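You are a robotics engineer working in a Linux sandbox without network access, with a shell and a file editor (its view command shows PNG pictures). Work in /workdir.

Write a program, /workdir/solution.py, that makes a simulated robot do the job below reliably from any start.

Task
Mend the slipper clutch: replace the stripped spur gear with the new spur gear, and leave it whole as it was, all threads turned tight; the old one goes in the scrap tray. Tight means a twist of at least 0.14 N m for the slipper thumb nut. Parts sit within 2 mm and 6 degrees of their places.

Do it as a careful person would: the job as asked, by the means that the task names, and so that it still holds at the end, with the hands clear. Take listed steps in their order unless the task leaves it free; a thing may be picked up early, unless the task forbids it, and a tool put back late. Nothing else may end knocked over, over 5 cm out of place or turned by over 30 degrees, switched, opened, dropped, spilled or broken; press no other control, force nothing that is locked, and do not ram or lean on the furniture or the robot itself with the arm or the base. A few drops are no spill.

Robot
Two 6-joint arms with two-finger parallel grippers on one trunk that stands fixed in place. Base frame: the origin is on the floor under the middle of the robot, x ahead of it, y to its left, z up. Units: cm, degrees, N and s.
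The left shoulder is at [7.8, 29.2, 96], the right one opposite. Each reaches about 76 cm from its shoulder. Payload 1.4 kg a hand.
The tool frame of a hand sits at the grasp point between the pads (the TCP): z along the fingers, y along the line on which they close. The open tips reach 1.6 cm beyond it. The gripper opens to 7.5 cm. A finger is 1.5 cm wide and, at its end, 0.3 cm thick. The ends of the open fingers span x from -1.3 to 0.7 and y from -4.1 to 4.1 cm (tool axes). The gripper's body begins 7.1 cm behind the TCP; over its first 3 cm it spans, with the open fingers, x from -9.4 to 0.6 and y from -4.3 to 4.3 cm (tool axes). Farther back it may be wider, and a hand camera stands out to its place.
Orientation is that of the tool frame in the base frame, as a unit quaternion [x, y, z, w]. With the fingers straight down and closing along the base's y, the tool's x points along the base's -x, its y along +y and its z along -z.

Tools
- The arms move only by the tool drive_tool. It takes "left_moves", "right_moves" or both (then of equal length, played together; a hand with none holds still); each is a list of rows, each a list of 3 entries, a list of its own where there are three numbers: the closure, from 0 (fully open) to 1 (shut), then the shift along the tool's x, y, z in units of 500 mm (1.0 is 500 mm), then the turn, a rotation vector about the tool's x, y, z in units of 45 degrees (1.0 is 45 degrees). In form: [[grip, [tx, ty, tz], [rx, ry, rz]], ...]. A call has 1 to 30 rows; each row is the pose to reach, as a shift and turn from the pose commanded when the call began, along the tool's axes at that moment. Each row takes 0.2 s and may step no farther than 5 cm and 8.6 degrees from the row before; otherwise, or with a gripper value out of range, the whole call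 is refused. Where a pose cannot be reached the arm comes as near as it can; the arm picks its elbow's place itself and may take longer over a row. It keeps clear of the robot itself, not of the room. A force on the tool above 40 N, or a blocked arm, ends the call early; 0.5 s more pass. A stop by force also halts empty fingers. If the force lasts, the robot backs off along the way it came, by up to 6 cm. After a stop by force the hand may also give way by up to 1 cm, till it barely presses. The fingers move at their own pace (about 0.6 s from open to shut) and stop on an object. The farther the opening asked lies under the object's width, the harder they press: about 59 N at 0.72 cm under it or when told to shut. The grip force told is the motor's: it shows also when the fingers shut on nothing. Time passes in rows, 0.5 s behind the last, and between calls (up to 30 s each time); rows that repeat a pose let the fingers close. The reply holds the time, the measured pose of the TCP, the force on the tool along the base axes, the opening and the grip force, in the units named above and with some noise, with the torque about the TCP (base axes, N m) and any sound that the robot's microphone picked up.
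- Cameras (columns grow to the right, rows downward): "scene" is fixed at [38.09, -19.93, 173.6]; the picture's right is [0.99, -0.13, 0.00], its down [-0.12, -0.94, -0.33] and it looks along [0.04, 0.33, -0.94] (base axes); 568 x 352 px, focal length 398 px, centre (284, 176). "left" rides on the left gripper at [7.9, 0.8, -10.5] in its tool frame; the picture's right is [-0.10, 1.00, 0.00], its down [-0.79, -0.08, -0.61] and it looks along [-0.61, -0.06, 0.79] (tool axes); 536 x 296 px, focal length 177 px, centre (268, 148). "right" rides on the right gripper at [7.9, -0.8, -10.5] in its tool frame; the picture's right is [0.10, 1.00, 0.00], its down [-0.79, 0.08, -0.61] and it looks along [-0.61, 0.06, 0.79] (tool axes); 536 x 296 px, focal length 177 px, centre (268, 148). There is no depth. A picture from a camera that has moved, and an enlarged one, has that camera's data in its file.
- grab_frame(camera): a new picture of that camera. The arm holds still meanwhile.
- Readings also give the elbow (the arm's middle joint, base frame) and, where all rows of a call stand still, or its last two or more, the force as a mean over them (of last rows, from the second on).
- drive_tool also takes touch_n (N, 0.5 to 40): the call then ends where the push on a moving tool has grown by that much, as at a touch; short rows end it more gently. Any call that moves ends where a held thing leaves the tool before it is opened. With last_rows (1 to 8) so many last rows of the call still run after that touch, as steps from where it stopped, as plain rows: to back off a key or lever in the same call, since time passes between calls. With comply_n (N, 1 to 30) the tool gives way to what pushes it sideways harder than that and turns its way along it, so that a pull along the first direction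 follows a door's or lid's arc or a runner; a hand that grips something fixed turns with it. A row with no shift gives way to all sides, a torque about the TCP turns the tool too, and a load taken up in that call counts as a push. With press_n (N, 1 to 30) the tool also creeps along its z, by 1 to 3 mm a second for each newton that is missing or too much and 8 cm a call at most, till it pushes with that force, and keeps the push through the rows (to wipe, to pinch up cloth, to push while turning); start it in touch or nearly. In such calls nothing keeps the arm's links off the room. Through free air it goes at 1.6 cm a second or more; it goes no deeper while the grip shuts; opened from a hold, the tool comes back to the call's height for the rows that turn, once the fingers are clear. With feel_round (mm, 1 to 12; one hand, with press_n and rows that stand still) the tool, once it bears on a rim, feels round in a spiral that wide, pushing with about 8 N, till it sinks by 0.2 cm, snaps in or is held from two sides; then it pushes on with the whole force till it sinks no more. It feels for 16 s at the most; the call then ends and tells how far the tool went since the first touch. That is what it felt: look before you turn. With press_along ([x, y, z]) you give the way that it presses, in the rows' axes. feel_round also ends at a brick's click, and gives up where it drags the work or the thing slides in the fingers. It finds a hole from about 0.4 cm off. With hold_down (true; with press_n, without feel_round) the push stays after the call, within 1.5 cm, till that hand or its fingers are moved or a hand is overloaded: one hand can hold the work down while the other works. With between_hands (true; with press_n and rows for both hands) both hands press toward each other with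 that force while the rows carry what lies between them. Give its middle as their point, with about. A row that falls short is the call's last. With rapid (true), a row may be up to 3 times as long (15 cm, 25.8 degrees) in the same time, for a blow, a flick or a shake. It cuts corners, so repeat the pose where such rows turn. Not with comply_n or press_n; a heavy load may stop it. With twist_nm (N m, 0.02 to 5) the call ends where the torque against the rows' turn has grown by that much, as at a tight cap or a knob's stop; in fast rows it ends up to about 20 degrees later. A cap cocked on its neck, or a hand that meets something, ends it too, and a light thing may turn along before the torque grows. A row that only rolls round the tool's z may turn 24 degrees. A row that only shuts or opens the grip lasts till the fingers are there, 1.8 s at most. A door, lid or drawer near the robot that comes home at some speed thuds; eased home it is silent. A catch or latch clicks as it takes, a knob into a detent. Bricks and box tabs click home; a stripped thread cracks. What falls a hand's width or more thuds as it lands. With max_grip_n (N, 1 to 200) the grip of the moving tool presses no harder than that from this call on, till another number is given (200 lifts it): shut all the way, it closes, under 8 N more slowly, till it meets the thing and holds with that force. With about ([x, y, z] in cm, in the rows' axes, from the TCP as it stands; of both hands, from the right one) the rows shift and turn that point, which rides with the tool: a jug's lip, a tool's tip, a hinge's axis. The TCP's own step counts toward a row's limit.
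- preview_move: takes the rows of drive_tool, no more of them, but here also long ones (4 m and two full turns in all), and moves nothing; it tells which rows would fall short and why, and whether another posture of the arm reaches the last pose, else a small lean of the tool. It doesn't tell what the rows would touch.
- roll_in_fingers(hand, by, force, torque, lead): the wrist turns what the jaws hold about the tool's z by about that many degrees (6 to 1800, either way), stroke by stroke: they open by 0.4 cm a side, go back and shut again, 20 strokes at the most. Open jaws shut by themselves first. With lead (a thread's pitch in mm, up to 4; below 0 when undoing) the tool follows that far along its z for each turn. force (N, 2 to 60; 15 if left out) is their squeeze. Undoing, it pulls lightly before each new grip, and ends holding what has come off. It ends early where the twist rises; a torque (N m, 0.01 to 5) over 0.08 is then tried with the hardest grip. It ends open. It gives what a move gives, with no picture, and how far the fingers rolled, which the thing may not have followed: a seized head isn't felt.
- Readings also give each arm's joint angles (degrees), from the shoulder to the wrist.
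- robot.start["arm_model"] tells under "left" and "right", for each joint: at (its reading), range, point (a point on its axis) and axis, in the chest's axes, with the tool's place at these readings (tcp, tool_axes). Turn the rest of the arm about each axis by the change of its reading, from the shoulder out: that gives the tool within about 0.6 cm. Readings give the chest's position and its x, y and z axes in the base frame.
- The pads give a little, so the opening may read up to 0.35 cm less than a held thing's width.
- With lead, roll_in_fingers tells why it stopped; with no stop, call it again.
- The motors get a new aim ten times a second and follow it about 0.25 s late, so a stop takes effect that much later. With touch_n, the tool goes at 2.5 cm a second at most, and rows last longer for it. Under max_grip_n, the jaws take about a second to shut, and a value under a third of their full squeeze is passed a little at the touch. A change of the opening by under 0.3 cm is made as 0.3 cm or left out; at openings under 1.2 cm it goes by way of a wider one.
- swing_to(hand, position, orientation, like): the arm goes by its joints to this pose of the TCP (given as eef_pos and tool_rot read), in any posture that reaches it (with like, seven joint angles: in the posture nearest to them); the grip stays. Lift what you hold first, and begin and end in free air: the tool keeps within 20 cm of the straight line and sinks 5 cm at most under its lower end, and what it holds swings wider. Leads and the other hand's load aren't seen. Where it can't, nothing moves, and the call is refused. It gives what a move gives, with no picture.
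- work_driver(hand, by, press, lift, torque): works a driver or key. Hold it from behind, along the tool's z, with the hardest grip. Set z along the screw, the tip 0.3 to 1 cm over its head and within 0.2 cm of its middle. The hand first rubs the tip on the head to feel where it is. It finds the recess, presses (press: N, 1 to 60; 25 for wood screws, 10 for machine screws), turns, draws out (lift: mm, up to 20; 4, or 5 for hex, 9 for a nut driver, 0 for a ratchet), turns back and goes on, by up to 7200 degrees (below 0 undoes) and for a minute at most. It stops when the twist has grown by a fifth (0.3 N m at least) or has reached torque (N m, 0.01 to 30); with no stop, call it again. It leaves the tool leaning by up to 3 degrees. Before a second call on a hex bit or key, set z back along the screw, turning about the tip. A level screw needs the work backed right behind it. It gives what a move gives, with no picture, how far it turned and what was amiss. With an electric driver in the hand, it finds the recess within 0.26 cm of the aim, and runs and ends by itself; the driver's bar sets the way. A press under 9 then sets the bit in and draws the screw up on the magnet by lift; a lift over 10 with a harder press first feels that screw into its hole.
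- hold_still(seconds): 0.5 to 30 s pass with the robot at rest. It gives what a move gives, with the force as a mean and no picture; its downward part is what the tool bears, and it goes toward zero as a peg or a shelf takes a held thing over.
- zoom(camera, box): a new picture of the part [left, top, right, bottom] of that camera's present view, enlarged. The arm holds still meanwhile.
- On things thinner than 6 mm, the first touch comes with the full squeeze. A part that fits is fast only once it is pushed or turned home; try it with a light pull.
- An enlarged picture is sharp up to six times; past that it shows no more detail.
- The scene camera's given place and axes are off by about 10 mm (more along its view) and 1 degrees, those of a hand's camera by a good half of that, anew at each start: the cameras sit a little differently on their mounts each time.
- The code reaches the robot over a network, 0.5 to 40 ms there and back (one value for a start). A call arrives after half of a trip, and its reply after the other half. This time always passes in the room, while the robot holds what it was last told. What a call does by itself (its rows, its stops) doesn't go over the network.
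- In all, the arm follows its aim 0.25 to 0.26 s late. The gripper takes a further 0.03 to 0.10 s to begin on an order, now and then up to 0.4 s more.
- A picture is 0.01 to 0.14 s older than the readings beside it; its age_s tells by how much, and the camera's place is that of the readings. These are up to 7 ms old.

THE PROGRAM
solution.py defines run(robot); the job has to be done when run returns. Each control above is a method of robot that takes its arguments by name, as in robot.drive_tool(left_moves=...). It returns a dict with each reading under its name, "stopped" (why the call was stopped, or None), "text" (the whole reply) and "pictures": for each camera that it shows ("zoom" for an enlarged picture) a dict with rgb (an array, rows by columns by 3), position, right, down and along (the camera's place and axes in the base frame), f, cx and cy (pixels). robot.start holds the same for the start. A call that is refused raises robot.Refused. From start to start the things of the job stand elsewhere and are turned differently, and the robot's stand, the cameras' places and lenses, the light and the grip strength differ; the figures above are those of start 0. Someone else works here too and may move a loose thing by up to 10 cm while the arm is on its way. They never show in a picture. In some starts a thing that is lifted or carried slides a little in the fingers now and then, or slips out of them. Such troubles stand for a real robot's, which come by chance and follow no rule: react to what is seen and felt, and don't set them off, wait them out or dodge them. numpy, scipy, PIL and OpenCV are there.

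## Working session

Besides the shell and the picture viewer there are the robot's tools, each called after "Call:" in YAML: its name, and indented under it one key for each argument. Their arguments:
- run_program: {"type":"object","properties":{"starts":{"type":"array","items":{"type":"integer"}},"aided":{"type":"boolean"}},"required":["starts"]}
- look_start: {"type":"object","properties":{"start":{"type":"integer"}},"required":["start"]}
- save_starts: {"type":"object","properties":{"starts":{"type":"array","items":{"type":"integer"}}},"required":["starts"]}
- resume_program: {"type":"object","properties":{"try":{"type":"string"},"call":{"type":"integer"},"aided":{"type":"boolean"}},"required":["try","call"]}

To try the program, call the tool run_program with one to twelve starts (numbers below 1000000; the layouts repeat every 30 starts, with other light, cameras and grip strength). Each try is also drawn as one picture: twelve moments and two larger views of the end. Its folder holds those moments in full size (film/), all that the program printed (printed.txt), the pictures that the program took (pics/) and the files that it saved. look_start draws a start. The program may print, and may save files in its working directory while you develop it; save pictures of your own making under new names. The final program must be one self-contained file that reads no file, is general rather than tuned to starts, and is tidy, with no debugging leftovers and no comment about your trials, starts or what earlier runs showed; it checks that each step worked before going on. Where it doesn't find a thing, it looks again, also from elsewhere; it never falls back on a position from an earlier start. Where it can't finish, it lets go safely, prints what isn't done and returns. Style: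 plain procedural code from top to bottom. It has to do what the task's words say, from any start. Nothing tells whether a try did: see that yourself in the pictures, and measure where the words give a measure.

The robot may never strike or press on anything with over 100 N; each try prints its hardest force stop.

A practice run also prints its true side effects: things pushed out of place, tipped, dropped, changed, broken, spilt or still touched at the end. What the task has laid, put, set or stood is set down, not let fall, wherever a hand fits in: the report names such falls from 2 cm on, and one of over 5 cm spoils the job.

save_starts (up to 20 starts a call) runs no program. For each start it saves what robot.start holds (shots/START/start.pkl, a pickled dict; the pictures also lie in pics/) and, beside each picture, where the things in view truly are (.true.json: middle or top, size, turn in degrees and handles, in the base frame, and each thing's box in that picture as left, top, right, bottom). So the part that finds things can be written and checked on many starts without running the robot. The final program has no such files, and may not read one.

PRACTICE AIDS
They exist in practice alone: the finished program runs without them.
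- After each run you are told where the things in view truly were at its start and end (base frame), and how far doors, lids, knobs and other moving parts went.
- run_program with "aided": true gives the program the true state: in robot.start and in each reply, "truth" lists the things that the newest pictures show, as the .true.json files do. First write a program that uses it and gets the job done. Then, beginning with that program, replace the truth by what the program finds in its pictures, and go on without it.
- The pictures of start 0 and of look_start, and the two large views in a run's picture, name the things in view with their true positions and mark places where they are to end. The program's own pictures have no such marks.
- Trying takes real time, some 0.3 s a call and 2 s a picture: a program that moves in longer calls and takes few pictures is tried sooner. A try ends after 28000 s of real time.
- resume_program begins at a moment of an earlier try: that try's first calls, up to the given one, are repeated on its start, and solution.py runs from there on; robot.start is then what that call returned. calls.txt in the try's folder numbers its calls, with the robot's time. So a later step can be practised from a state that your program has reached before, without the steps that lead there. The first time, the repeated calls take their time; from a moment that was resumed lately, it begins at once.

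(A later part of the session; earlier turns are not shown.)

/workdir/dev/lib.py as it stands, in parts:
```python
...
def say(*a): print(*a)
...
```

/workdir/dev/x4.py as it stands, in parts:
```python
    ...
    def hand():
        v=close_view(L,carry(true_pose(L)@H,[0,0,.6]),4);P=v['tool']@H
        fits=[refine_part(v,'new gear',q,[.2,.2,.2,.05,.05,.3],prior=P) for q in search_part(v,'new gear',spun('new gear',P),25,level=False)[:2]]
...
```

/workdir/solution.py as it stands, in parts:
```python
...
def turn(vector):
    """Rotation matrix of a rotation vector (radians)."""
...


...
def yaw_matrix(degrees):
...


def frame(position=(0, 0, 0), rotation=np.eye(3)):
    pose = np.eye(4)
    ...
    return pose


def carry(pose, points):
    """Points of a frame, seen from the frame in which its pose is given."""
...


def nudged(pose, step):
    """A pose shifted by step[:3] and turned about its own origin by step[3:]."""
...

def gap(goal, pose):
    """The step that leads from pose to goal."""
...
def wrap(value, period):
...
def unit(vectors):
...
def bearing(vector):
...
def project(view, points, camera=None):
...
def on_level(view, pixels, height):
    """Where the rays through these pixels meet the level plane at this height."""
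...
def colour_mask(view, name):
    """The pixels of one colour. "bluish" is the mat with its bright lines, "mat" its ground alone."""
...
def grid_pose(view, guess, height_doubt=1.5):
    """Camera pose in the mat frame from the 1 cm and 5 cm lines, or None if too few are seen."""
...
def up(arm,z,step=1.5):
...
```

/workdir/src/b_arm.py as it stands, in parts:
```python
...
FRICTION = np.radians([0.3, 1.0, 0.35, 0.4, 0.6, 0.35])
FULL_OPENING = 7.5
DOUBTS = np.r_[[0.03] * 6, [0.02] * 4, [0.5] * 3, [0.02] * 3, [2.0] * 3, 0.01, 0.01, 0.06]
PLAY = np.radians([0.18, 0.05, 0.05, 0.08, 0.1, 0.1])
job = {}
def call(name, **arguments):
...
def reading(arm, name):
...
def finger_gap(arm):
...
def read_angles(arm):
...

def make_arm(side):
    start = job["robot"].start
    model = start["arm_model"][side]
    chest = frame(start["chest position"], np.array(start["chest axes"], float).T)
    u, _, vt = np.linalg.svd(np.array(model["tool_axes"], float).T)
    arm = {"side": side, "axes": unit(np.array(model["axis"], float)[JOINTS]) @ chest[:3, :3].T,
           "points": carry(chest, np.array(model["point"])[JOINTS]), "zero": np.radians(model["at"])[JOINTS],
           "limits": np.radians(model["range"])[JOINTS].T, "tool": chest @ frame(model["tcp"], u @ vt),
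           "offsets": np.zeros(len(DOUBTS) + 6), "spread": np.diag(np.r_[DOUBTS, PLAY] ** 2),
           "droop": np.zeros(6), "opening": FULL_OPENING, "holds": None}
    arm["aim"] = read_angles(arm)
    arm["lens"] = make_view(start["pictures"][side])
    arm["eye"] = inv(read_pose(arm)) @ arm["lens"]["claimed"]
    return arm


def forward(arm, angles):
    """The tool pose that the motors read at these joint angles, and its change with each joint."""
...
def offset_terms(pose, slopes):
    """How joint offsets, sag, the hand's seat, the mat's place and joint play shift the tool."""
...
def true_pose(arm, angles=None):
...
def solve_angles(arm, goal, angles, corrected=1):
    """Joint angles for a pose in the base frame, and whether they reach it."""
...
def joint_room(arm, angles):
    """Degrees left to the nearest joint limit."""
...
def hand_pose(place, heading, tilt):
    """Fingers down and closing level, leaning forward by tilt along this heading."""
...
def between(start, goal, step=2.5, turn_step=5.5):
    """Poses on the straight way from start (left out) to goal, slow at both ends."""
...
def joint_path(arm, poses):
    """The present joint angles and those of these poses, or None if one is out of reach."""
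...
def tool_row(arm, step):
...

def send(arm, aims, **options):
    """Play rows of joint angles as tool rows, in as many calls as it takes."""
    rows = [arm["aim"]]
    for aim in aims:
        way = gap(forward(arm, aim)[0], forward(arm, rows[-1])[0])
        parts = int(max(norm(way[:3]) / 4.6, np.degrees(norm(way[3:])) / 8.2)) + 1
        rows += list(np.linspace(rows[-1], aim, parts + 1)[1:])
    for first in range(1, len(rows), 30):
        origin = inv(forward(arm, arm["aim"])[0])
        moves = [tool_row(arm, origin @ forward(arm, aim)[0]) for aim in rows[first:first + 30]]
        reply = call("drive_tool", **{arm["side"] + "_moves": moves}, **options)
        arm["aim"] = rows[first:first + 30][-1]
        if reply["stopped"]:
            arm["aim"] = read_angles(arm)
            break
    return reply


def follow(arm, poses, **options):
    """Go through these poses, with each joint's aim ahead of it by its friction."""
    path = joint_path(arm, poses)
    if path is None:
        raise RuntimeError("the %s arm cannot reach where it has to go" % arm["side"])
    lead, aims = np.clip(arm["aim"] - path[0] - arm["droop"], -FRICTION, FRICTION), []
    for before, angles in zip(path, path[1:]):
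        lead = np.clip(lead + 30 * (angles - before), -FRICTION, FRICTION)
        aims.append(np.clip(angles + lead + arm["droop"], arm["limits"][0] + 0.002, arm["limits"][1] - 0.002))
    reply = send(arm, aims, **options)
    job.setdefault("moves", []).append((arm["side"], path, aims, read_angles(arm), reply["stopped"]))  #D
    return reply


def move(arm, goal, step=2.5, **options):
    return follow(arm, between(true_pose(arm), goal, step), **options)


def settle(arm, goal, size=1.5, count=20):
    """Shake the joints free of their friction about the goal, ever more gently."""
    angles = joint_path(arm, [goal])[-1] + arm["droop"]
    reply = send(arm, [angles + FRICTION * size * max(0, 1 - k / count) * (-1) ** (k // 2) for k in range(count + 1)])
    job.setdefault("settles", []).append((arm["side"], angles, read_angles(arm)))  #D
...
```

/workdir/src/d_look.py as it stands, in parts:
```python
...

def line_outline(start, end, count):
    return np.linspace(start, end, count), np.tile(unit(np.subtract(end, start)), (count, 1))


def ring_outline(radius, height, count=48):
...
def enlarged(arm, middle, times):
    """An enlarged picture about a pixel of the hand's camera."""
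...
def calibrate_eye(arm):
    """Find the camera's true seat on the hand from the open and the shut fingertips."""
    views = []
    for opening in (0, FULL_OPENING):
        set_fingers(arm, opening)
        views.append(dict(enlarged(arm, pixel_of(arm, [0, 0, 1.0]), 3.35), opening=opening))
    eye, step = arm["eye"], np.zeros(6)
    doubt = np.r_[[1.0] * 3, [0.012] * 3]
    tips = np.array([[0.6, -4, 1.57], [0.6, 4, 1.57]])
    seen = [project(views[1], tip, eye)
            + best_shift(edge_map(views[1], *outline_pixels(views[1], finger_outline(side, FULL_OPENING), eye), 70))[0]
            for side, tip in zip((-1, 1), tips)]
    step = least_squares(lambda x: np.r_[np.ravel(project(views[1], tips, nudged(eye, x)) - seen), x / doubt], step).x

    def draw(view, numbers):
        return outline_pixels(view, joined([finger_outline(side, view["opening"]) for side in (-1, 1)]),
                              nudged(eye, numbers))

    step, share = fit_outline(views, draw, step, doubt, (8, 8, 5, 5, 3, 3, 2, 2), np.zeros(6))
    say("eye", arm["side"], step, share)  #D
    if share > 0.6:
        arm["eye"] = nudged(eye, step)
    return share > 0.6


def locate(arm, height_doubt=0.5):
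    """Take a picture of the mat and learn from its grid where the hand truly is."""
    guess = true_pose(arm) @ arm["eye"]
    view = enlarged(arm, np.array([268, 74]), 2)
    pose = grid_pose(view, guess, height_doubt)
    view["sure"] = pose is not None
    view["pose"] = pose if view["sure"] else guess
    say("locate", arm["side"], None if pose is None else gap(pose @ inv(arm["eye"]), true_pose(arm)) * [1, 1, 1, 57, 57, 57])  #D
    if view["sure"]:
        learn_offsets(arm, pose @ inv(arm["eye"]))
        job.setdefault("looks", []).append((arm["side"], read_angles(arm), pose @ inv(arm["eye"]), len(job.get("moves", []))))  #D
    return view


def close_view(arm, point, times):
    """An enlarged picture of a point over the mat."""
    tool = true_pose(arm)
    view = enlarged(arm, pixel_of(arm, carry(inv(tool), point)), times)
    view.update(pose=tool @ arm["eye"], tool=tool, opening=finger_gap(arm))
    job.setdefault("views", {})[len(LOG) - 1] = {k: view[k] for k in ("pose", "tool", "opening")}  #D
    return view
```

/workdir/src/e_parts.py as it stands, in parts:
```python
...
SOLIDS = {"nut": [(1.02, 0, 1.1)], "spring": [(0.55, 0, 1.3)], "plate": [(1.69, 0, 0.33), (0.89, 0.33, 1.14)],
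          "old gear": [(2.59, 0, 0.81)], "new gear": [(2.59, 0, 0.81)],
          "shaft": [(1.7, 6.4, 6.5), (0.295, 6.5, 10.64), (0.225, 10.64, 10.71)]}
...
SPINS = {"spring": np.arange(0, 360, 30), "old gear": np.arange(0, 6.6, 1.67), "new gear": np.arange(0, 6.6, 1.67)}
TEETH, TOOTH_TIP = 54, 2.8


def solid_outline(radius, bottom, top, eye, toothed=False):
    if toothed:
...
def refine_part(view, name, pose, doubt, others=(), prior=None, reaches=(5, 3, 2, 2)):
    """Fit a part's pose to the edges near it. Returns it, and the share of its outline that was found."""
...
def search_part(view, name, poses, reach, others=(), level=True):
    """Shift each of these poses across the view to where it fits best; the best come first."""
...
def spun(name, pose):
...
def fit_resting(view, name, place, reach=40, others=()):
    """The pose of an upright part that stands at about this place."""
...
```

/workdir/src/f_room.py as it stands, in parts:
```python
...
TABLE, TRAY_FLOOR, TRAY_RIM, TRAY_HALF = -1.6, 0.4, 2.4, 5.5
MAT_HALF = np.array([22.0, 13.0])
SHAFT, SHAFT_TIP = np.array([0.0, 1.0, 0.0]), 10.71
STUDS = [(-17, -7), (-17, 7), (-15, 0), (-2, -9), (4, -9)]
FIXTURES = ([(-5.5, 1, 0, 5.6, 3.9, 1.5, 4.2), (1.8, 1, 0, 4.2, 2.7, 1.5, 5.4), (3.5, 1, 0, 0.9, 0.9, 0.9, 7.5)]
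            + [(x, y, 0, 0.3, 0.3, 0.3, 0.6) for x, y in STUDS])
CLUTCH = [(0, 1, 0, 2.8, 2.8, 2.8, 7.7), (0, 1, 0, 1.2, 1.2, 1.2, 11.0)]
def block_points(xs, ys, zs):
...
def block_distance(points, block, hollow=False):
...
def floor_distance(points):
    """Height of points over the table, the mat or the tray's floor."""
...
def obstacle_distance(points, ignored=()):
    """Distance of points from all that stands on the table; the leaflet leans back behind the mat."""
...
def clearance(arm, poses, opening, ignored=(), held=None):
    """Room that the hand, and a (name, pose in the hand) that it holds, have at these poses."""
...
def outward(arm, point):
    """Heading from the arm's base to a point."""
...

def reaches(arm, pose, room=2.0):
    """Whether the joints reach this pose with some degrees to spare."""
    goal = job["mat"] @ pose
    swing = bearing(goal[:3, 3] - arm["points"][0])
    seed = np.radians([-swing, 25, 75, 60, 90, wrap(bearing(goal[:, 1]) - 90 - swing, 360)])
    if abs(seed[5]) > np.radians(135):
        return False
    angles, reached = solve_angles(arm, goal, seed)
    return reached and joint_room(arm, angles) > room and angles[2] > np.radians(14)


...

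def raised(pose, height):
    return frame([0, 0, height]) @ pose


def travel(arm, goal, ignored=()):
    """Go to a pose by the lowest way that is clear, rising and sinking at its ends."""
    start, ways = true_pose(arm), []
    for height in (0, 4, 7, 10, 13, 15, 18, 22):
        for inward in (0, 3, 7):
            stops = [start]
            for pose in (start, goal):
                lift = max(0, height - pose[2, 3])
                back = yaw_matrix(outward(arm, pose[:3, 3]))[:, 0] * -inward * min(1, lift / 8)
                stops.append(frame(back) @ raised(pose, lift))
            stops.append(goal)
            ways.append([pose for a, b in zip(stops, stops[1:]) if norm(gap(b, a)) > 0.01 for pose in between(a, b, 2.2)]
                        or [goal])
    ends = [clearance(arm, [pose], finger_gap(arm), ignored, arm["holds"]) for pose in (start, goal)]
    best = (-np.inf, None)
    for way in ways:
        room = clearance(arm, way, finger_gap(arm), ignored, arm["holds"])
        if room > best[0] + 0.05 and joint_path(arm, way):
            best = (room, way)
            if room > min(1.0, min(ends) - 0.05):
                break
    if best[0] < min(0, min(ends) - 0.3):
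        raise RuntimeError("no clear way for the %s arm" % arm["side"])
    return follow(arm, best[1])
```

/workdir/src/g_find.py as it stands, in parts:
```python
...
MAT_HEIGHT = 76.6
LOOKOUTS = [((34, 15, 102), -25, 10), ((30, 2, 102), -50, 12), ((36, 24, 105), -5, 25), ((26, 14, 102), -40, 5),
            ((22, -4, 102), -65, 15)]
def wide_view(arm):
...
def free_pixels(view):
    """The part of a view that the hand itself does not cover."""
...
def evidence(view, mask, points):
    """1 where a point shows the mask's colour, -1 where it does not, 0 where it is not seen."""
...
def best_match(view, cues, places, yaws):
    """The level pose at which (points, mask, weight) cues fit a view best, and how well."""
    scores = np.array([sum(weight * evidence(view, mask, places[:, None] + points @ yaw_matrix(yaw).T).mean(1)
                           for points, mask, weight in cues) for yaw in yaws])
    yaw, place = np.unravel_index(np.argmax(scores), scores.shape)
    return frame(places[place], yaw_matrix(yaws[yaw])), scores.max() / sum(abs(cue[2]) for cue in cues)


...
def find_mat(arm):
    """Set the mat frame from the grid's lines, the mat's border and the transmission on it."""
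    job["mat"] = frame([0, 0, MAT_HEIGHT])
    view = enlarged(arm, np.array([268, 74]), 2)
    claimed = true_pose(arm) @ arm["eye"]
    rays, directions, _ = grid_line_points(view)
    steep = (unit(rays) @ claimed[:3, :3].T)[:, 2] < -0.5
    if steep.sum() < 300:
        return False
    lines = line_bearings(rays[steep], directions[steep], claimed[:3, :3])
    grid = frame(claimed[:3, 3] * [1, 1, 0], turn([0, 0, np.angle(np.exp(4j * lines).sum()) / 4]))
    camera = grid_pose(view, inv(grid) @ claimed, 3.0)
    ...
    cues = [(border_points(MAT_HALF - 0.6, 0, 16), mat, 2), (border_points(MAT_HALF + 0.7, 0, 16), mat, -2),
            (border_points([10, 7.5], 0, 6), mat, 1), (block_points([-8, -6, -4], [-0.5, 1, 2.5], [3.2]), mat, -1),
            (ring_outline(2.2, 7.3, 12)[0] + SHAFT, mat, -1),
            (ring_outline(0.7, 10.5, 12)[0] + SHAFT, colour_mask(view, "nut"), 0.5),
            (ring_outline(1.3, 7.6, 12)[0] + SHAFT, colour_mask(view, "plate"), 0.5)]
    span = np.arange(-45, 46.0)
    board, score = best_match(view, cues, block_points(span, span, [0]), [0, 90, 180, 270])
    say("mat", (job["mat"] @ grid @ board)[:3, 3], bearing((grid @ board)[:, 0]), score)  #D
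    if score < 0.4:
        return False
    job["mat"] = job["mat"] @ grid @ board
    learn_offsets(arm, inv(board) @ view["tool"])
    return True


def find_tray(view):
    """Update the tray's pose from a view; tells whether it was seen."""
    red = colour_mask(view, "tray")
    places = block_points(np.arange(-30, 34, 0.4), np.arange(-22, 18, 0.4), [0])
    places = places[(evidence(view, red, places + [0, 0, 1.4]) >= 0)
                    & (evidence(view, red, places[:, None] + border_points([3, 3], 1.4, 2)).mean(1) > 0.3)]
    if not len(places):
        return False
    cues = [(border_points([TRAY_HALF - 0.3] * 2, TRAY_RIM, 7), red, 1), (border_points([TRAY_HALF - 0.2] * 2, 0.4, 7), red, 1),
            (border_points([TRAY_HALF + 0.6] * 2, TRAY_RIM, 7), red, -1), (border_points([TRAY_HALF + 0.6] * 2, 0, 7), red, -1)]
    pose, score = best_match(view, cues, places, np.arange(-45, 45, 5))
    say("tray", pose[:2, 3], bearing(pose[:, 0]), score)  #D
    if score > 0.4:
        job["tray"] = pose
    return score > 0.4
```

View /workdir/pics/m.png

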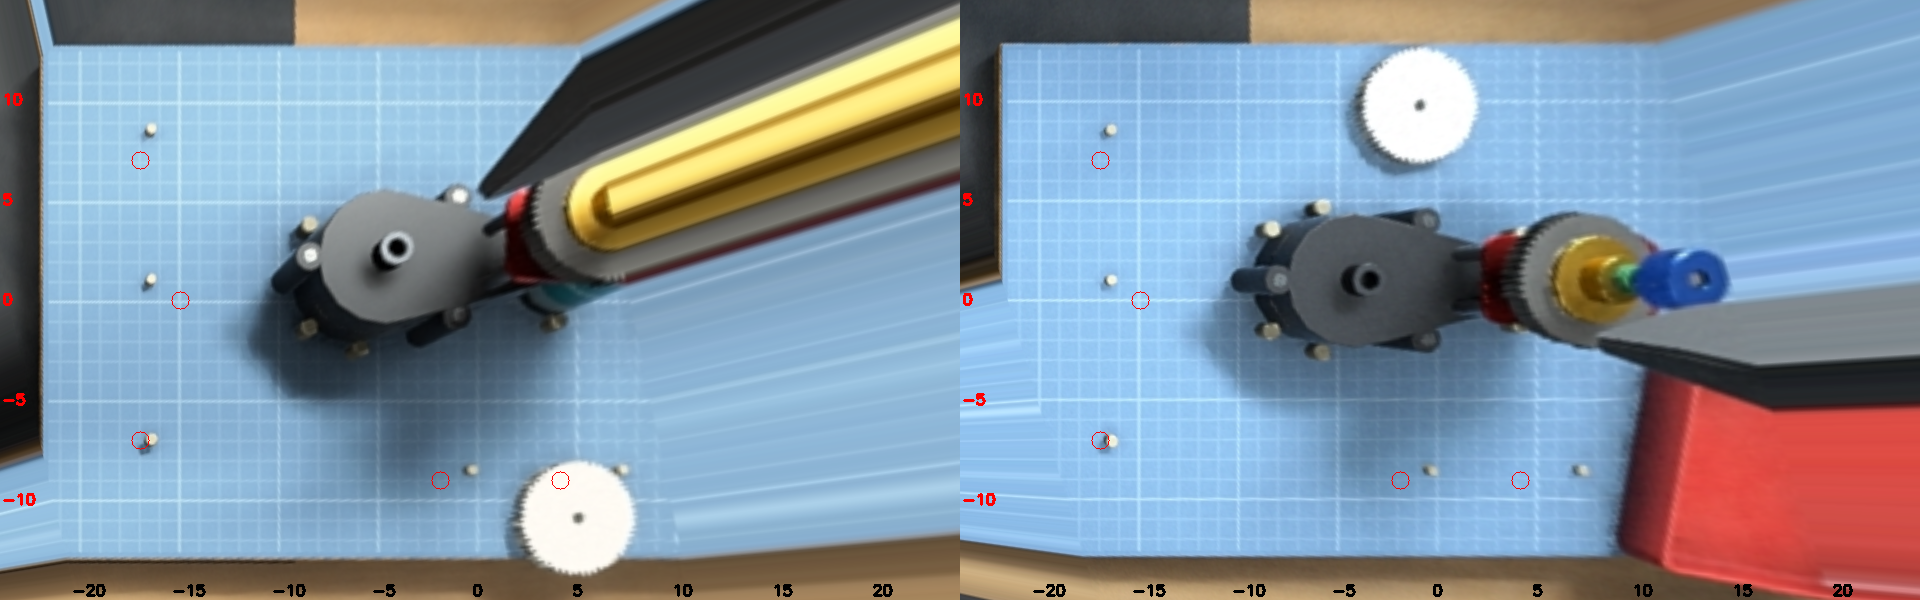

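```bash
cd /workdir && python3 - <<'E'
s=open('src/b_arm.py').read()
s=s.replace('''           "droop": np.zeros(6), "opening": FULL_OPENING, "holds": None}''','''           "opening": FULL_OPENING, "holds": None, "adrift": False, "calibrated": False}''')
a=s.index('def send(');
s=s[:a]+'''def send(arm, aims, **options):
    """Play rows of joint angles as tool rows, in as many calls as it takes. Tells why they were stopped."""
    rows = [arm["aim"]]
    for aim in aims:
        way = gap(forward(arm, aim)[0], forward(arm, rows[-1])[0])
        parts = int(max(norm(way[:3]) / 4.6, np.degrees(norm(way[3:])) / 8.2)) + 1
        rows += list(np.linspace(rows[-1], aim, parts + 1)[1:])
    for first in range(1, len(rows), 30):
        origin = inv(forward(arm, arm["aim"])[0])
        moves = [tool_row(arm, origin @ forward(arm, aim)[0]) for aim in rows[first:first + 30]]
        reply = call("drive_tool", **{arm["side"] + "_moves": moves}, **options)
        arm["aim"] = rows[first:first + 30][-1]
        stopped = reply["stopped"] or next((key for key in reply if "out of reach" in key), None)
        if stopped:
            say("STOPPED", stopped)  #D
            arm.update(aim=read_angles(arm), adrift=True)
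            return stopped
    return None


def restart_aim(arm):
    """After a stop the commanded pose is not known; command the pose at which the arm stands."""
    angles = read_angles(arm)
    try:
        call("swing_to", hand=arm["side"], position=reading(arm, "eef_pos").tolist(),
             orientation=reading(arm, "tool_rot").tolist(), like=reading(arm, "joint angles").tolist())
        arm.update(aim=angles, adrift=False)
    except job["robot"].Refused as refusal:
        say("restart refused", refusal)  #D
        arm["aim"] = angles


def check_stop(arm, stopped):
    """Raise a setback if the held part has left the fingers or the move was cut short."""
    if arm["holds"] and abs(finger_gap(arm) - WIDTHS[arm["holds"][0]]) > 0.4:
        name, arm["holds"] = arm["holds"][0], None
        raise RuntimeError("the %s slipped out of the fingers" % name)
    if stopped:
        raise RuntimeError("the %s arm was stopped: %s" % (arm["side"], stopped))


def follow(arm, poses, **options):
    """Go through these poses, with each joint's aim ahead of it by its friction. Tells of a stop by twist."""
    if arm["adrift"]:
        restart_aim(arm)
    path = joint_path(arm, poses)
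    if path is None:
        raise RuntimeError("the %s arm cannot reach where it has to go" % arm["side"])
    lead, aims = np.clip(arm["aim"] - path[0], -FRICTION, FRICTION), []
    for before, angles in zip(path, path[1:]):
        lead = np.clip(lead + 30 * (angles - before), -FRICTION, FRICTION)
        aims.append(np.clip(angles + lead, arm["limits"][0] + 0.002, arm["limits"][1] - 0.002))
    stopped = send(arm, aims, **options)
    job.setdefault("moves", []).append((arm["side"], path, aims, read_angles(arm), stopped))  #D
    check_stop(arm, None if "twist_nm" in options else stopped)
    return stopped


def move(arm, goal, step=2.5):
    follow(arm, between(true_pose(arm), goal, step))


def shake(arm, goal, size=1.5, count=20):
    """Shake the joints free of their friction about the goal, ever more gently."""
    angles = solve_angles(arm, job["mat"] @ goal, read_angles(arm))[0]
    aims = [angles + FRICTION * size * (1 - k / count) * (-1) ** (k // 2) for k in range(count + 1)]
    check_stop(arm, send(arm, aims))


def set_fingers(arm, opening, **options):
    arm["opening"] = float(np.clip(opening, 0, FULL_OPENING))
    send(arm, [arm["aim"]], **options)
'''
open('src/b_arm.py','w').write(s)

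s=open('src/d_look.py').read()
s=s.replace('''    if share > 0.6:
        arm["eye"] = nudged(eye, step)
    return share > 0.6
''','''    if share > 0.6:
        arm.update(eye=nudged(eye, step), calibrated=True)
''')
s=s.replace('''    view["sure"] = pose is not None
    view["pose"] = pose if view["sure"] else guess
''','')
s=s.replace('''    if view["sure"]:
        learn''','''    if pose is not None:
        learn''').replace('''len(job.get("moves", []))))  #D
    return view''','''len(job.get("moves", []))))  #D
    return pose is not None''')
s=s.replace('''def locate(arm, height_doubt=0.5):
    """Take a picture of the mat and learn from its grid where the hand truly is."""
    guess = true_pose(arm) @ arm["eye"]
    view = enlarged(arm, np.array([268, 74]), 2)
    pose = grid_pose(view, guess, height_doubt)
''','''def height_doubt(arm):
    terms = offset_terms(*forward(arm, read_angles(arm)))
    return float(np.clip(3 * np.sqrt(terms[2] @ arm["spread"] @ terms[2]), 0.5, 3))


def locate(arm):
    """Take a picture of the mat and learn from its grid where the hand truly is. Tells whether it did."""
    pose = grid_pose(enlarged(arm, UPPER_MIDDLE, 2), true_pose(arm) @ arm["eye"], height_doubt(arm))
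''')
s=s.replace('''def line_outline(''','''UPPER_MIDDLE = np.array([268, 74])


def line_outline(''',1)
s=s.replace('''    """An enlarged picture of a point over the mat."""''','''    """An enlarged picture of a point of the mat frame."""''')
open('src/d_look.py','w').write(s)

s=open('src/e_parts.py').read()
s=s.replace('''TEETH, TOOTH_TIP = 54, 2.8''','''TEETH, TOOTH_TIP = 54, 2.8
WIDTHS = {"nut": 2.0, "spring": 1.04, "plate": 1.72, "old gear": 5.2, "new gear": 5.2}
SEATS = {"old gear": 6.5, "new gear": 6.5, "plate": 7.3, "spring": 8.45, "nut": 9.75}
LOOSE_NUT_SEAT = 10.37''')
open('src/e_parts.py','w').write(s)

s=open('src/f_room.py').read()
s=s.replace('STUDS = [(-17, -7), (-17, 7), (-15, 0), (-2, -9), (4, -9)]','PEGS = [(-16.5, -7), (-16.5, 1), (-16.5, 8.5), (-0.5, -8.5), (7, -8.5)]').replace('in STUDS','in PEGS').replace('1.5, 4.2)','1.5, 4.5)')
a=s.index('def reaches(');b=s.index('def raised(')
s=s[:a]+'''def reaching_angles(arm, pose, room=2.0):
    """Joint angles that reach this pose with some degrees to spare, or None."""
    goal = job["mat"] @ pose
    swing = bearing(goal[:3, 3] - arm["points"][0])
    roll = wrap(bearing(goal[:, 1]) - 90 - swing, 360)
    if abs(roll) > 125:
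        return None
    angles, reached = solve_angles(arm, goal, np.radians([-swing, 25, 75, 60, 90, roll]))
    return angles if reached and joint_room(arm, angles) > room and angles[2] > np.radians(14) else None


def reaches(arm, poses):
    return all(reaching_angles(arm, pose) is not None for pose in poses)


def body_allows(arm, poses):
    """Ask the robot whether its own body is in the way of these poses, which the joints reach."""
    origin = inv(forward(arm, arm["aim"])[0])
    steps = [origin @ forward(arm, reaching_angles(arm, pose))[0] for pose in poses]
    reply = call("preview_move", **{arm["side"] + "_moves": [tool_row(arm, step) for step in steps]})
    say("preview", reply["text"][:200]) if "short" in reply["text"] else None  #D
    return "short" not in reply["text"]


'''+s[b:]
s=s.replace('''    return follow(arm, best[1])''','''    follow(arm, best[1])


def first_usable(arm, poses, opening, ignored=(), held=None, rooms=(0.9, 0.3, 0.0), rise=3.0):
    """The first of these poses that the hand can come down to with room around it, or None."""
    known = {}
    for room in rooms:
        for number, pose in enumerate(poses):
            way = [raised(pose, rise), raised(pose, rise / 3), pose]
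            if number not in known:
                known[number] = clearance(arm, way, opening, ignored, held)
            if known[number] >= room:
                if reaches(arm, way[::2]) and body_allows(arm, way[::2]):
                    return pose
                known[number] = -np.inf
    return None


def approach(arm, goal, rise, tolerance, looking=False):
    """Come down to a pose, again with a trimmed aim while it is missed. Returns the trim."""
    trim = np.zeros(3)
    for attempt in range(4):
        if attempt:
            move(arm, raised(goal, rise), 1.0)
        move(arm, frame(trim) @ goal, 0.6)
        if looking:
            locate(arm)
        miss = goal[:3, 3] - true_pose(arm)[:3, 3]
        say("approach", attempt, miss)  #D
        if norm(miss[:2]) < tolerance and abs(miss[2]) < 0.18:
            break
        trim = np.clip(trim + 0.9 * miss, -0.7, 0.7)
    return trim''')
open('src/f_room.py','w').write(s)

s=open('src/g_find.py').read()
s=s.replace('enlarged(arm, np.array([268, 74]), 2)','enlarged(arm, UPPER_MIDDLE, 2)')
s=s.replace('''    scores = np.array([sum(weight * evidence(view, mask, places[:, None] + points @ yaw_matrix(yaw).T).mean(1)
                           for points, mask, weight in cues) for yaw in yaws])
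    yaw, place = np.unravel_index(np.argmax(scores), scores.shape)
    return frame(places[place], yaw_matrix(yaws[yaw])), scores.max() / sum(abs(cue[2]) for cue in cues)
''','''    scores = np.array([sum(weight * evidence(view, mask, places[:, None] + points @ yaw_matrix(yaw).T).mean(1)
                           for points, mask, weight in cues) for yaw in yaws])
    yaw, place = np.unravel_index(np.argmax(scores), scores.shape)
    return frame(places[place], yaw_matrix(yaws[yaw])), scores.max() / sum(abs(cue[2]) for cue in cues)
''')
s=s[:s.index('def find_tray')]
s=s.replace("if score < 0.4:","if score < 0.42:")
s+='''def floor_height(point):
    return 0.0 if np.all(np.abs(point[:2]) < MAT_HALF) else TABLE


def colour_spots(view, name, height):
    """Patches of a thing's colour on the table, as (pixel, place at this height, area in square cm)."""
    mask = colour_mask(view, name) & free_pixels(view)
    _, _, stats, middles = cv2.connectedComponentsWithStats(mask.astype(np.uint8))
    spots = []
    for count, pixel in zip(stats[1:, cv2.CC_STAT_AREA], middles[1:] + 0.5):
        place = on_level(view, pixel, height)
        local = carry(inv(view["pose"]), place)
        if count > 2 and abs(place[0]) < 36 and -28 < place[1] < MAT_HALF[1] + 2:
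            spots.append((pixel, place, count * local[2] ** 3 / norm(local) / view["f"] ** 2))
    return spots


def find_tray(view):
    """Update the tray's pose from its red silhouette in a view; tells whether enough of it was seen."""
    spots = [spot for spot in colour_spots(view, "tray", 1.2) if spot[2] > 25]
    if not spots:
        return False
    free = free_pixels(view)
    red, mat = colour_mask(view, "tray") & free, colour_mask(view, "mat") & free
    votes = red.astype(np.float32) - 1.5 * mat - 0.05 * free
    box = np.vstack([ring_outline(0.6, height, 8)[0] + corner for height in (0, TRAY_RIM)
                     for corner in block_points(*[[0.6 - TRAY_HALF, TRAY_HALF - 0.6]] * 2, [0])])

    def covered(image, numbers):
        pixels = project(view, carry(frame([*numbers[:2], level], yaw_matrix(numbers[2])), box)) - 0.5
        cover = np.zeros(image.shape, np.uint8)
        cv2.fillConvexPoly(cover, cv2.convexHull(np.clip(pixels * 16, -1e5, 1e5).astype(np.int32)), 1, shift=4)
        return cv2.mean(image, cover)[0] * cv2.countNonZero(cover)

    place = max(spots, key=lambda spot: spot[2])[1]
    best, level = np.r_[place[:2], 0], floor_height(place)
    for step, yaws in ((0.8, np.arange(-45, 45, 10)), (0.25, np.arange(-9, 10, 3)), (0.1, np.arange(-2, 3))):
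        shifts = np.arange(-3, 4) * step
        best = max(best + block_points(shifts, shifts, yaws), key=lambda numbers: covered(votes, numbers))
    share = covered(red.astype(np.float32), best) / covered(np.ones_like(votes), best)
    say("tray", best, share)  #D
    if share > 0.55:
        job["tray"] = frame([*best[:2], level], yaw_matrix(best[2]))
    return share > 0.55


def middle_of(name, pose):
    return carry(pose, [0, 0, SOLIDS[name][-1][2] / 2])


def lean_of(pose):
    return np.degrees(np.arccos(np.clip(pose[2, 2], -1, 1)))


def looks_right(view, name, pose, share):
    """Whether a fit lies on edges and covers something other than the mat."""
    body = middle_of(name, pose) + ring_outline(0.6 * SOLIDS[name][-1][0], 0, 12)[0] @ pose[:3, :3].T
    bare = evidence(view, colour_mask(view, "mat"), body).mean()
    coloured = evidence(view, colour_mask(view, name), body).max()
    return share > 0.36 and bare < 0 and (coloured > 0 or share > 0.5)


def resting_guesses(view, name, pixel):
    """Poses in which a part seen at this pixel may rest: upright on a level, or leaning on the mat's edge."""
    half, guesses = SOLIDS[name][-1][2] / 2, []
    for level in (0, TABLE):
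        place = on_level(view, pixel, level + half) - [0, 0, half]
        outside = np.max(np.abs(place[:2]) - MAT_HALF)
        if (outside < 0.5 if level == 0 else outside > SOLIDS[name][0][0] - 0.5):
            guesses.append(frame(place))
    for axis, side in ((0, -1), (0, 1), (1, -1), (1, 1)) if "gear" in name else ():
        down = side * np.eye(3)[axis]
        for lean in np.radians(np.arange(19, 56, 4)):
            foot = down * (MAT_HALF[axis] - TABLE / np.tan(lean) - 2.65 * np.cos(lean))
            pose = frame(foot + [0, 0, TABLE + 2.65 * np.sin(lean)], turn(np.cross([0, 0, 1], down) * lean))
            shift = on_level(view, pixel, middle_of(name, pose)[2]) - middle_of(name, pose)
            if abs(shift[axis]) < 1.2:
                guesses.append(frame(shift) @ pose)
    return guesses


def fit_loose(view, name, guesses, reach):
    """The pose of a part that lies about as one of these guesses has it, or None."""
    poses = search_part(view, name, [pose for guess in guesses for pose in spun(name, guess)], reach)
    spin, fits = 0.3 if name in SPINS else 1e-4, []
    for pose in poses[:5]:
        if lean_of(pose) < 1:
            fit, share = refine_part(view, name, pose, [1, 1, 0.003, 0.0005, 0.0005, spin])
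            fits.append((share + 0.12, share, fit))
        if "gear" in name:
            fit, share = refine_part(view, name, pose, [1, 1, 0.15, 0.1, 0.1, spin], reaches=(5, 4, 3, 3, 2, 2))
            fits.append((share, share, fit))
    _, share, pose = max(fits, key=lambda fit: fit[0], default=(0, 0, frame()))
    say("loose", name, pose[:3, 3], round(lean_of(pose), 1), round(share, 2), truth(name))  #D
    return pose if looks_right(view, name, pose, share) else None


def part_view(arm, name, point):
    """A picture that is enlarged to show a part at this point with some room around it."""
    distance = norm(point - carry(true_pose(arm), arm["eye"][:3, 3]))
    return close_view(arm, point, np.clip(1.55 * distance / (2 * SOLIDS[name][0][0] + 2.6), 2, 6))


def look_from(arm, target, swing=0):
    """Bring the hand's camera to a place from which it sees this point from afar."""
    heading = outward(arm, target) + swing
    poses = []
    for tilt in (20, 5, 35, -8):
        back = 29 * np.tan(np.radians(tilt + 17)) - 13.1 * np.cos(np.radians(tilt - 53))
        poses.append(hand_pose(target * [1, 1, 0] + yaw_matrix(heading) @ [-back, 0, 20], heading, tilt))
    pose = first_usable(arm, poses, finger_gap(arm), rooms=[1.5], rise=0)
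    if pose is not None:
        travel(arm, pose)
        locate(arm)
    return pose is not None


def spot_part(arm, name, view):
    """Look closer at the likeliest patches of a part's colour in a wide view; note where the part lies."""
    radius, height = SOLIDS[name][0][0], SOLIDS[name][-1][2]
    size = 2.2 * radius ** 2 + radius * height
    spots = [spot for spot in colour_spots(view, name, height / 2) if 0.12 * size < spot[2] < 2.5 * size]
    for _, place, _ in sorted(spots, key=lambda spot: abs(np.log(spot[2] / size)))[:3]:
        close = part_view(arm, name, place)
        pose = fit_loose(close, name, resting_guesses(close, name, project(close, place)), 30)
        if pose is not None:
            job["lying"][name] = pose
            return True
    return False


def search(name):
    """Look for a loose part or the tray with the left hand's camera, from one place after another."""
    arm = take_turn("left")
    set_fingers(arm, arm["opening"] if arm["holds"] else FULL_OPENING)
    job["lying"].pop(name, None)
    for x, y, swing in ((7, -5, 0), (5, 6, 20), (-9, -4, 0), (14, -11, -20), (-9, 7, 0), (-3, -14, -30), (16, 5, 25)):
        if look_from(arm, np.array([x, y, 0.0]), swing):
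            view = wide_view(arm)
            tray_seen = find_tray(view)
            if tray_seen if name == "tray" else spot_part(arm, name, view):
                return
    raise RuntimeError("the %s is nowhere to be seen" % name)


def rest_pose(arm):
    return inv(job["mat"]) @ hand_pose([25, 30 if arm["side"] == "left" else -30, 101], 0, 0)


def take_turn(side):
    """One arm works at a time; the other waits at its own side."""
    if job["working"] != side:
        travel(job[job["working"]], rest_pose(job[job["working"]]))
        job["working"] = side
    arm = job[side]
    for target in ([0, -6, 0], [8, -3, 0], [-8, -3, 0]):
        if not arm["calibrated"] and look_from(arm, np.array(target, float)):
            calibrate_eye(arm)
            forget_offsets(arm)
            locate(arm)
    if not arm["calibrated"]:
        raise RuntimeError("the %s hand's camera cannot make out its fingers" % side)
    return arm


def survey():
    """Find the mat, the tray and the new gear."""
    arm = job["left"]
    move(job["right"], rest_pose(job["right"]))
    for place, heading, tilt in LOOKOUTS:
        move(arm, inv(job["mat"]) @ hand_pose(place, heading, tilt))
        if not arm["calibrated"]:
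            calibrate_eye(arm)
        if arm["calibrated"] and find_mat(arm):
            search("new gear")
            if "tray" not in job:
                search("tray")
            return
    raise RuntimeError("the mat with the transmission is nowhere to be seen")
'''
open('src/g_find.py','w').write(s)

s=open('src/b_arm.py').read()
s=s.replace('''           "offsets": np.zeros(len(DOUBTS) + 6), "spread": np.diag(np.r_[DOUBTS, PLAY] ** 2),
''','')
s=s.replace('''    arm["aim"] = read_angles(arm)
    arm["lens"]''','''    forget_offsets(arm)
    arm["aim"] = read_angles(arm)
    arm["lens"]''')
s=s.replace('''def make_arm(side):''','''def forget_offsets(arm):
    arm.update(offsets=np.zeros(len(DOUBTS) + 6), spread=np.diag(np.r_[DOUBTS, PLAY] ** 2))


def make_arm(side):''')
open('src/b_arm.py','w').write(s)
E
cat > src/h_handle.py <<'E'

# ---------------------------------------------------------------- handling the parts

OPENINGS = {"nut": 3.6, "spring": 2.8, "plate": 3.1, "old gear": 6.6, "new gear": 6.7}
GRIP_HEIGHTS = {"nut": 0.18, "spring": 0.22, "plate": 0.52, "old gear": 0.12, "new gear": 0.14}
CARRYING_GRIP = 20


def grip_pose(name, heading, tilt):
    """The tool's pose in a part's frame, with the fingers' lowest corner just over its foot."""
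    height = GRIP_HEIGHTS[name] + 0.6 * abs(np.sin(np.radians(tilt)))
    return hand_pose([0, 0, height], heading, tilt) @ frame([0, 0, -1.6])


def strain(arm, pose):
    """How far a tool pose is from the arm's easiest one, in degrees."""
    easiest = hand_pose(pose[:3, 3], outward(arm, pose[:3, 3]), 15)
    step = np.degrees(gap(pose, easiest)[3:])
    return norm(step * [1, 1, 0.5])


def in_sight(arm, tool, point):
    eye = carry(tool, arm["eye"][:3, 3])
    return min(block_distance(np.linspace(point, eye, 25)[2:], block).min() for block in FIXTURES[:3] + CLUTCH) > 0.4


def grips(arm, name, pose, tilts):
    """Tool poses that grip a part at this pose, the easiest first."""
    ranked = [(strain(arm, tool) + 2 * abs(tilt - tilts[0]), tool) for tilt in tilts for heading in range(0, 360, 10)
              for tool in [pose @ grip_pose(name, heading, tilt)] if strain(arm, tool) < 65]
    return [tool for _, tool in sorted(ranked, key=lambda each: each[0])]


def placings(arm, hold, place, leans=(0,)):
    """Tool poses that bring a held part upright, or nearly, to this place, the easiest first."""
    ranked = []
    for lean in leans:
        lift = [0, 0, SOLIDS[hold[0]][0][0] * abs(np.sin(np.radians(lean)))]
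        for spin in range(0, 360, 10):
            tool = frame(rotation=yaw_matrix(spin)) @ inv(hold[1])
            tool = frame(place + lift, turn(tool[:3, 1] * -np.radians(lean))) @ tool
            ranked.append((strain(arm, tool) + 4 * abs(lean), strain(arm, tool), tool))
    return [tool for _, awkward, tool in sorted(ranked, key=lambda each: each[0]) if awkward < 55]


def held_part(arm):
    return true_pose(arm) @ arm["holds"][1]


def between_pads(pose):
    """Shut fingers centre a round part and set its axis along their pads."""
    axis = unit(pose[:3, 2] * [1, 0, 1])
    return frame(pose[:3, 3] * [1, 0, 1], turn(np.cross(pose[:3, 2], axis)) @ pose[:3, :3])


def close_on(arm, name, pose, others=()):
    """Shut the fingers on a resting part, check its width and note how it sits in the hand."""
    set_fingers(arm, 0, max_grip_n=CARRYING_GRIP)
    say("closed", name, finger_gap(arm), truth(name))  #D
    if abs(finger_gap(arm) - WIDTHS[name]) > 0.3:
        raise RuntimeError("the fingers missed the %s" % name)
    locate(arm)
    view = part_view(arm, name, middle_of(name, pose))
    pose = view["tool"] @ between_pads(inv(view["tool"]) @ pose)
    if lean_of(pose) < 5:
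        fit, share = fit_resting(view, name, pose[:3, 3], 25, others)
        say("grip fit", fit[:3, 3] - pose[:3, 3], share)  #D
        if share > 0.36 and norm(fit[:3, 3] - pose[:3, 3]) < 0.45:
            pose = fit
    arm["holds"] = (name, between_pads(inv(view["tool"]) @ pose))


def check_hold(arm):
    """See how the part sits in the fingers now, since it may have slid."""
    name, hold = arm["holds"]
    view = part_view(arm, name, middle_of(name, held_part(arm)))
    was = view["tool"] @ hold
    doubt = [0.2, 0.2, 0.2, 0.06, 0.06, 0.3 if name in SPINS else 1e-4]
    fits = [refine_part(view, name, pose, doubt, prior=was)
            for pose in search_part(view, name, [was] + spun(name, was)[1:], 40, level=False)[:3]]
    pose, share = max(fits, key=lambda fit: fit[1], default=(was, 0))
    slid = np.cross(middle_of(name, pose) - middle_of(name, was), unit(was[:3, 3] - view["pose"][:3, 3]))
    tipped = np.degrees(norm(np.cross(pose[:3, 2], was[:3, 2])))
    say("hold", name, hold[:3, 3], "slid", round(norm(slid), 3), "tipped", round(tipped, 1), round(share, 2), was[:3, 3], truth(name))  #D
    if share > 0.36 and (norm(slid) > 0.07 or tipped > 6):
        arm["holds"] = (name, between_pads(inv(view["tool"]) @ pose))


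def let_go(arm, opening, rise):
    """Open the fingers and rise straight up."""
    arm["holds"] = None
    set_fingers(arm, opening)
    move(arm, raised(true_pose(arm), rise), 1.0)


def look_again(arm, name):
    """Fit a loose part where it was last seen; tells how far it has moved, or forgets its place."""
    was = job["lying"].pop(name)
    locate(arm)
    view = part_view(arm, name, middle_of(name, was))
    pose = fit_loose(view, name, [was] + resting_guesses(view, name, project(view, middle_of(name, was))), 50)
    if pose is None:
        raise RuntimeError("the %s is not where it was" % name)
    job["lying"][name] = pose
    return norm(pose[:3, 3] - was[:3, 3]) + 3 * norm(pose[:3, 2] - was[:3, 2])


def pick_up(name):
    """Grip a loose part with whichever hand reaches it, the left if it can, and lift it."""
    for _ in range(4):
        if name not in job["lying"]:
            search(name)
        pose = job["lying"][name]
        for side in ("left", "right"):
            arm = job[side]
            tools = [tool for tool in grips(arm, name, pose, (15, 25, 5, -5)) if in_sight(arm, tool, pose[:3, 3])]
            tool = first_usable(arm, tools, [WIDTHS[name], OPENINGS[name]], [name])
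            if tool is not None:
                break
        else:
            raise RuntimeError("no hand can get at the %s" % name)
        arm = take_turn(side)
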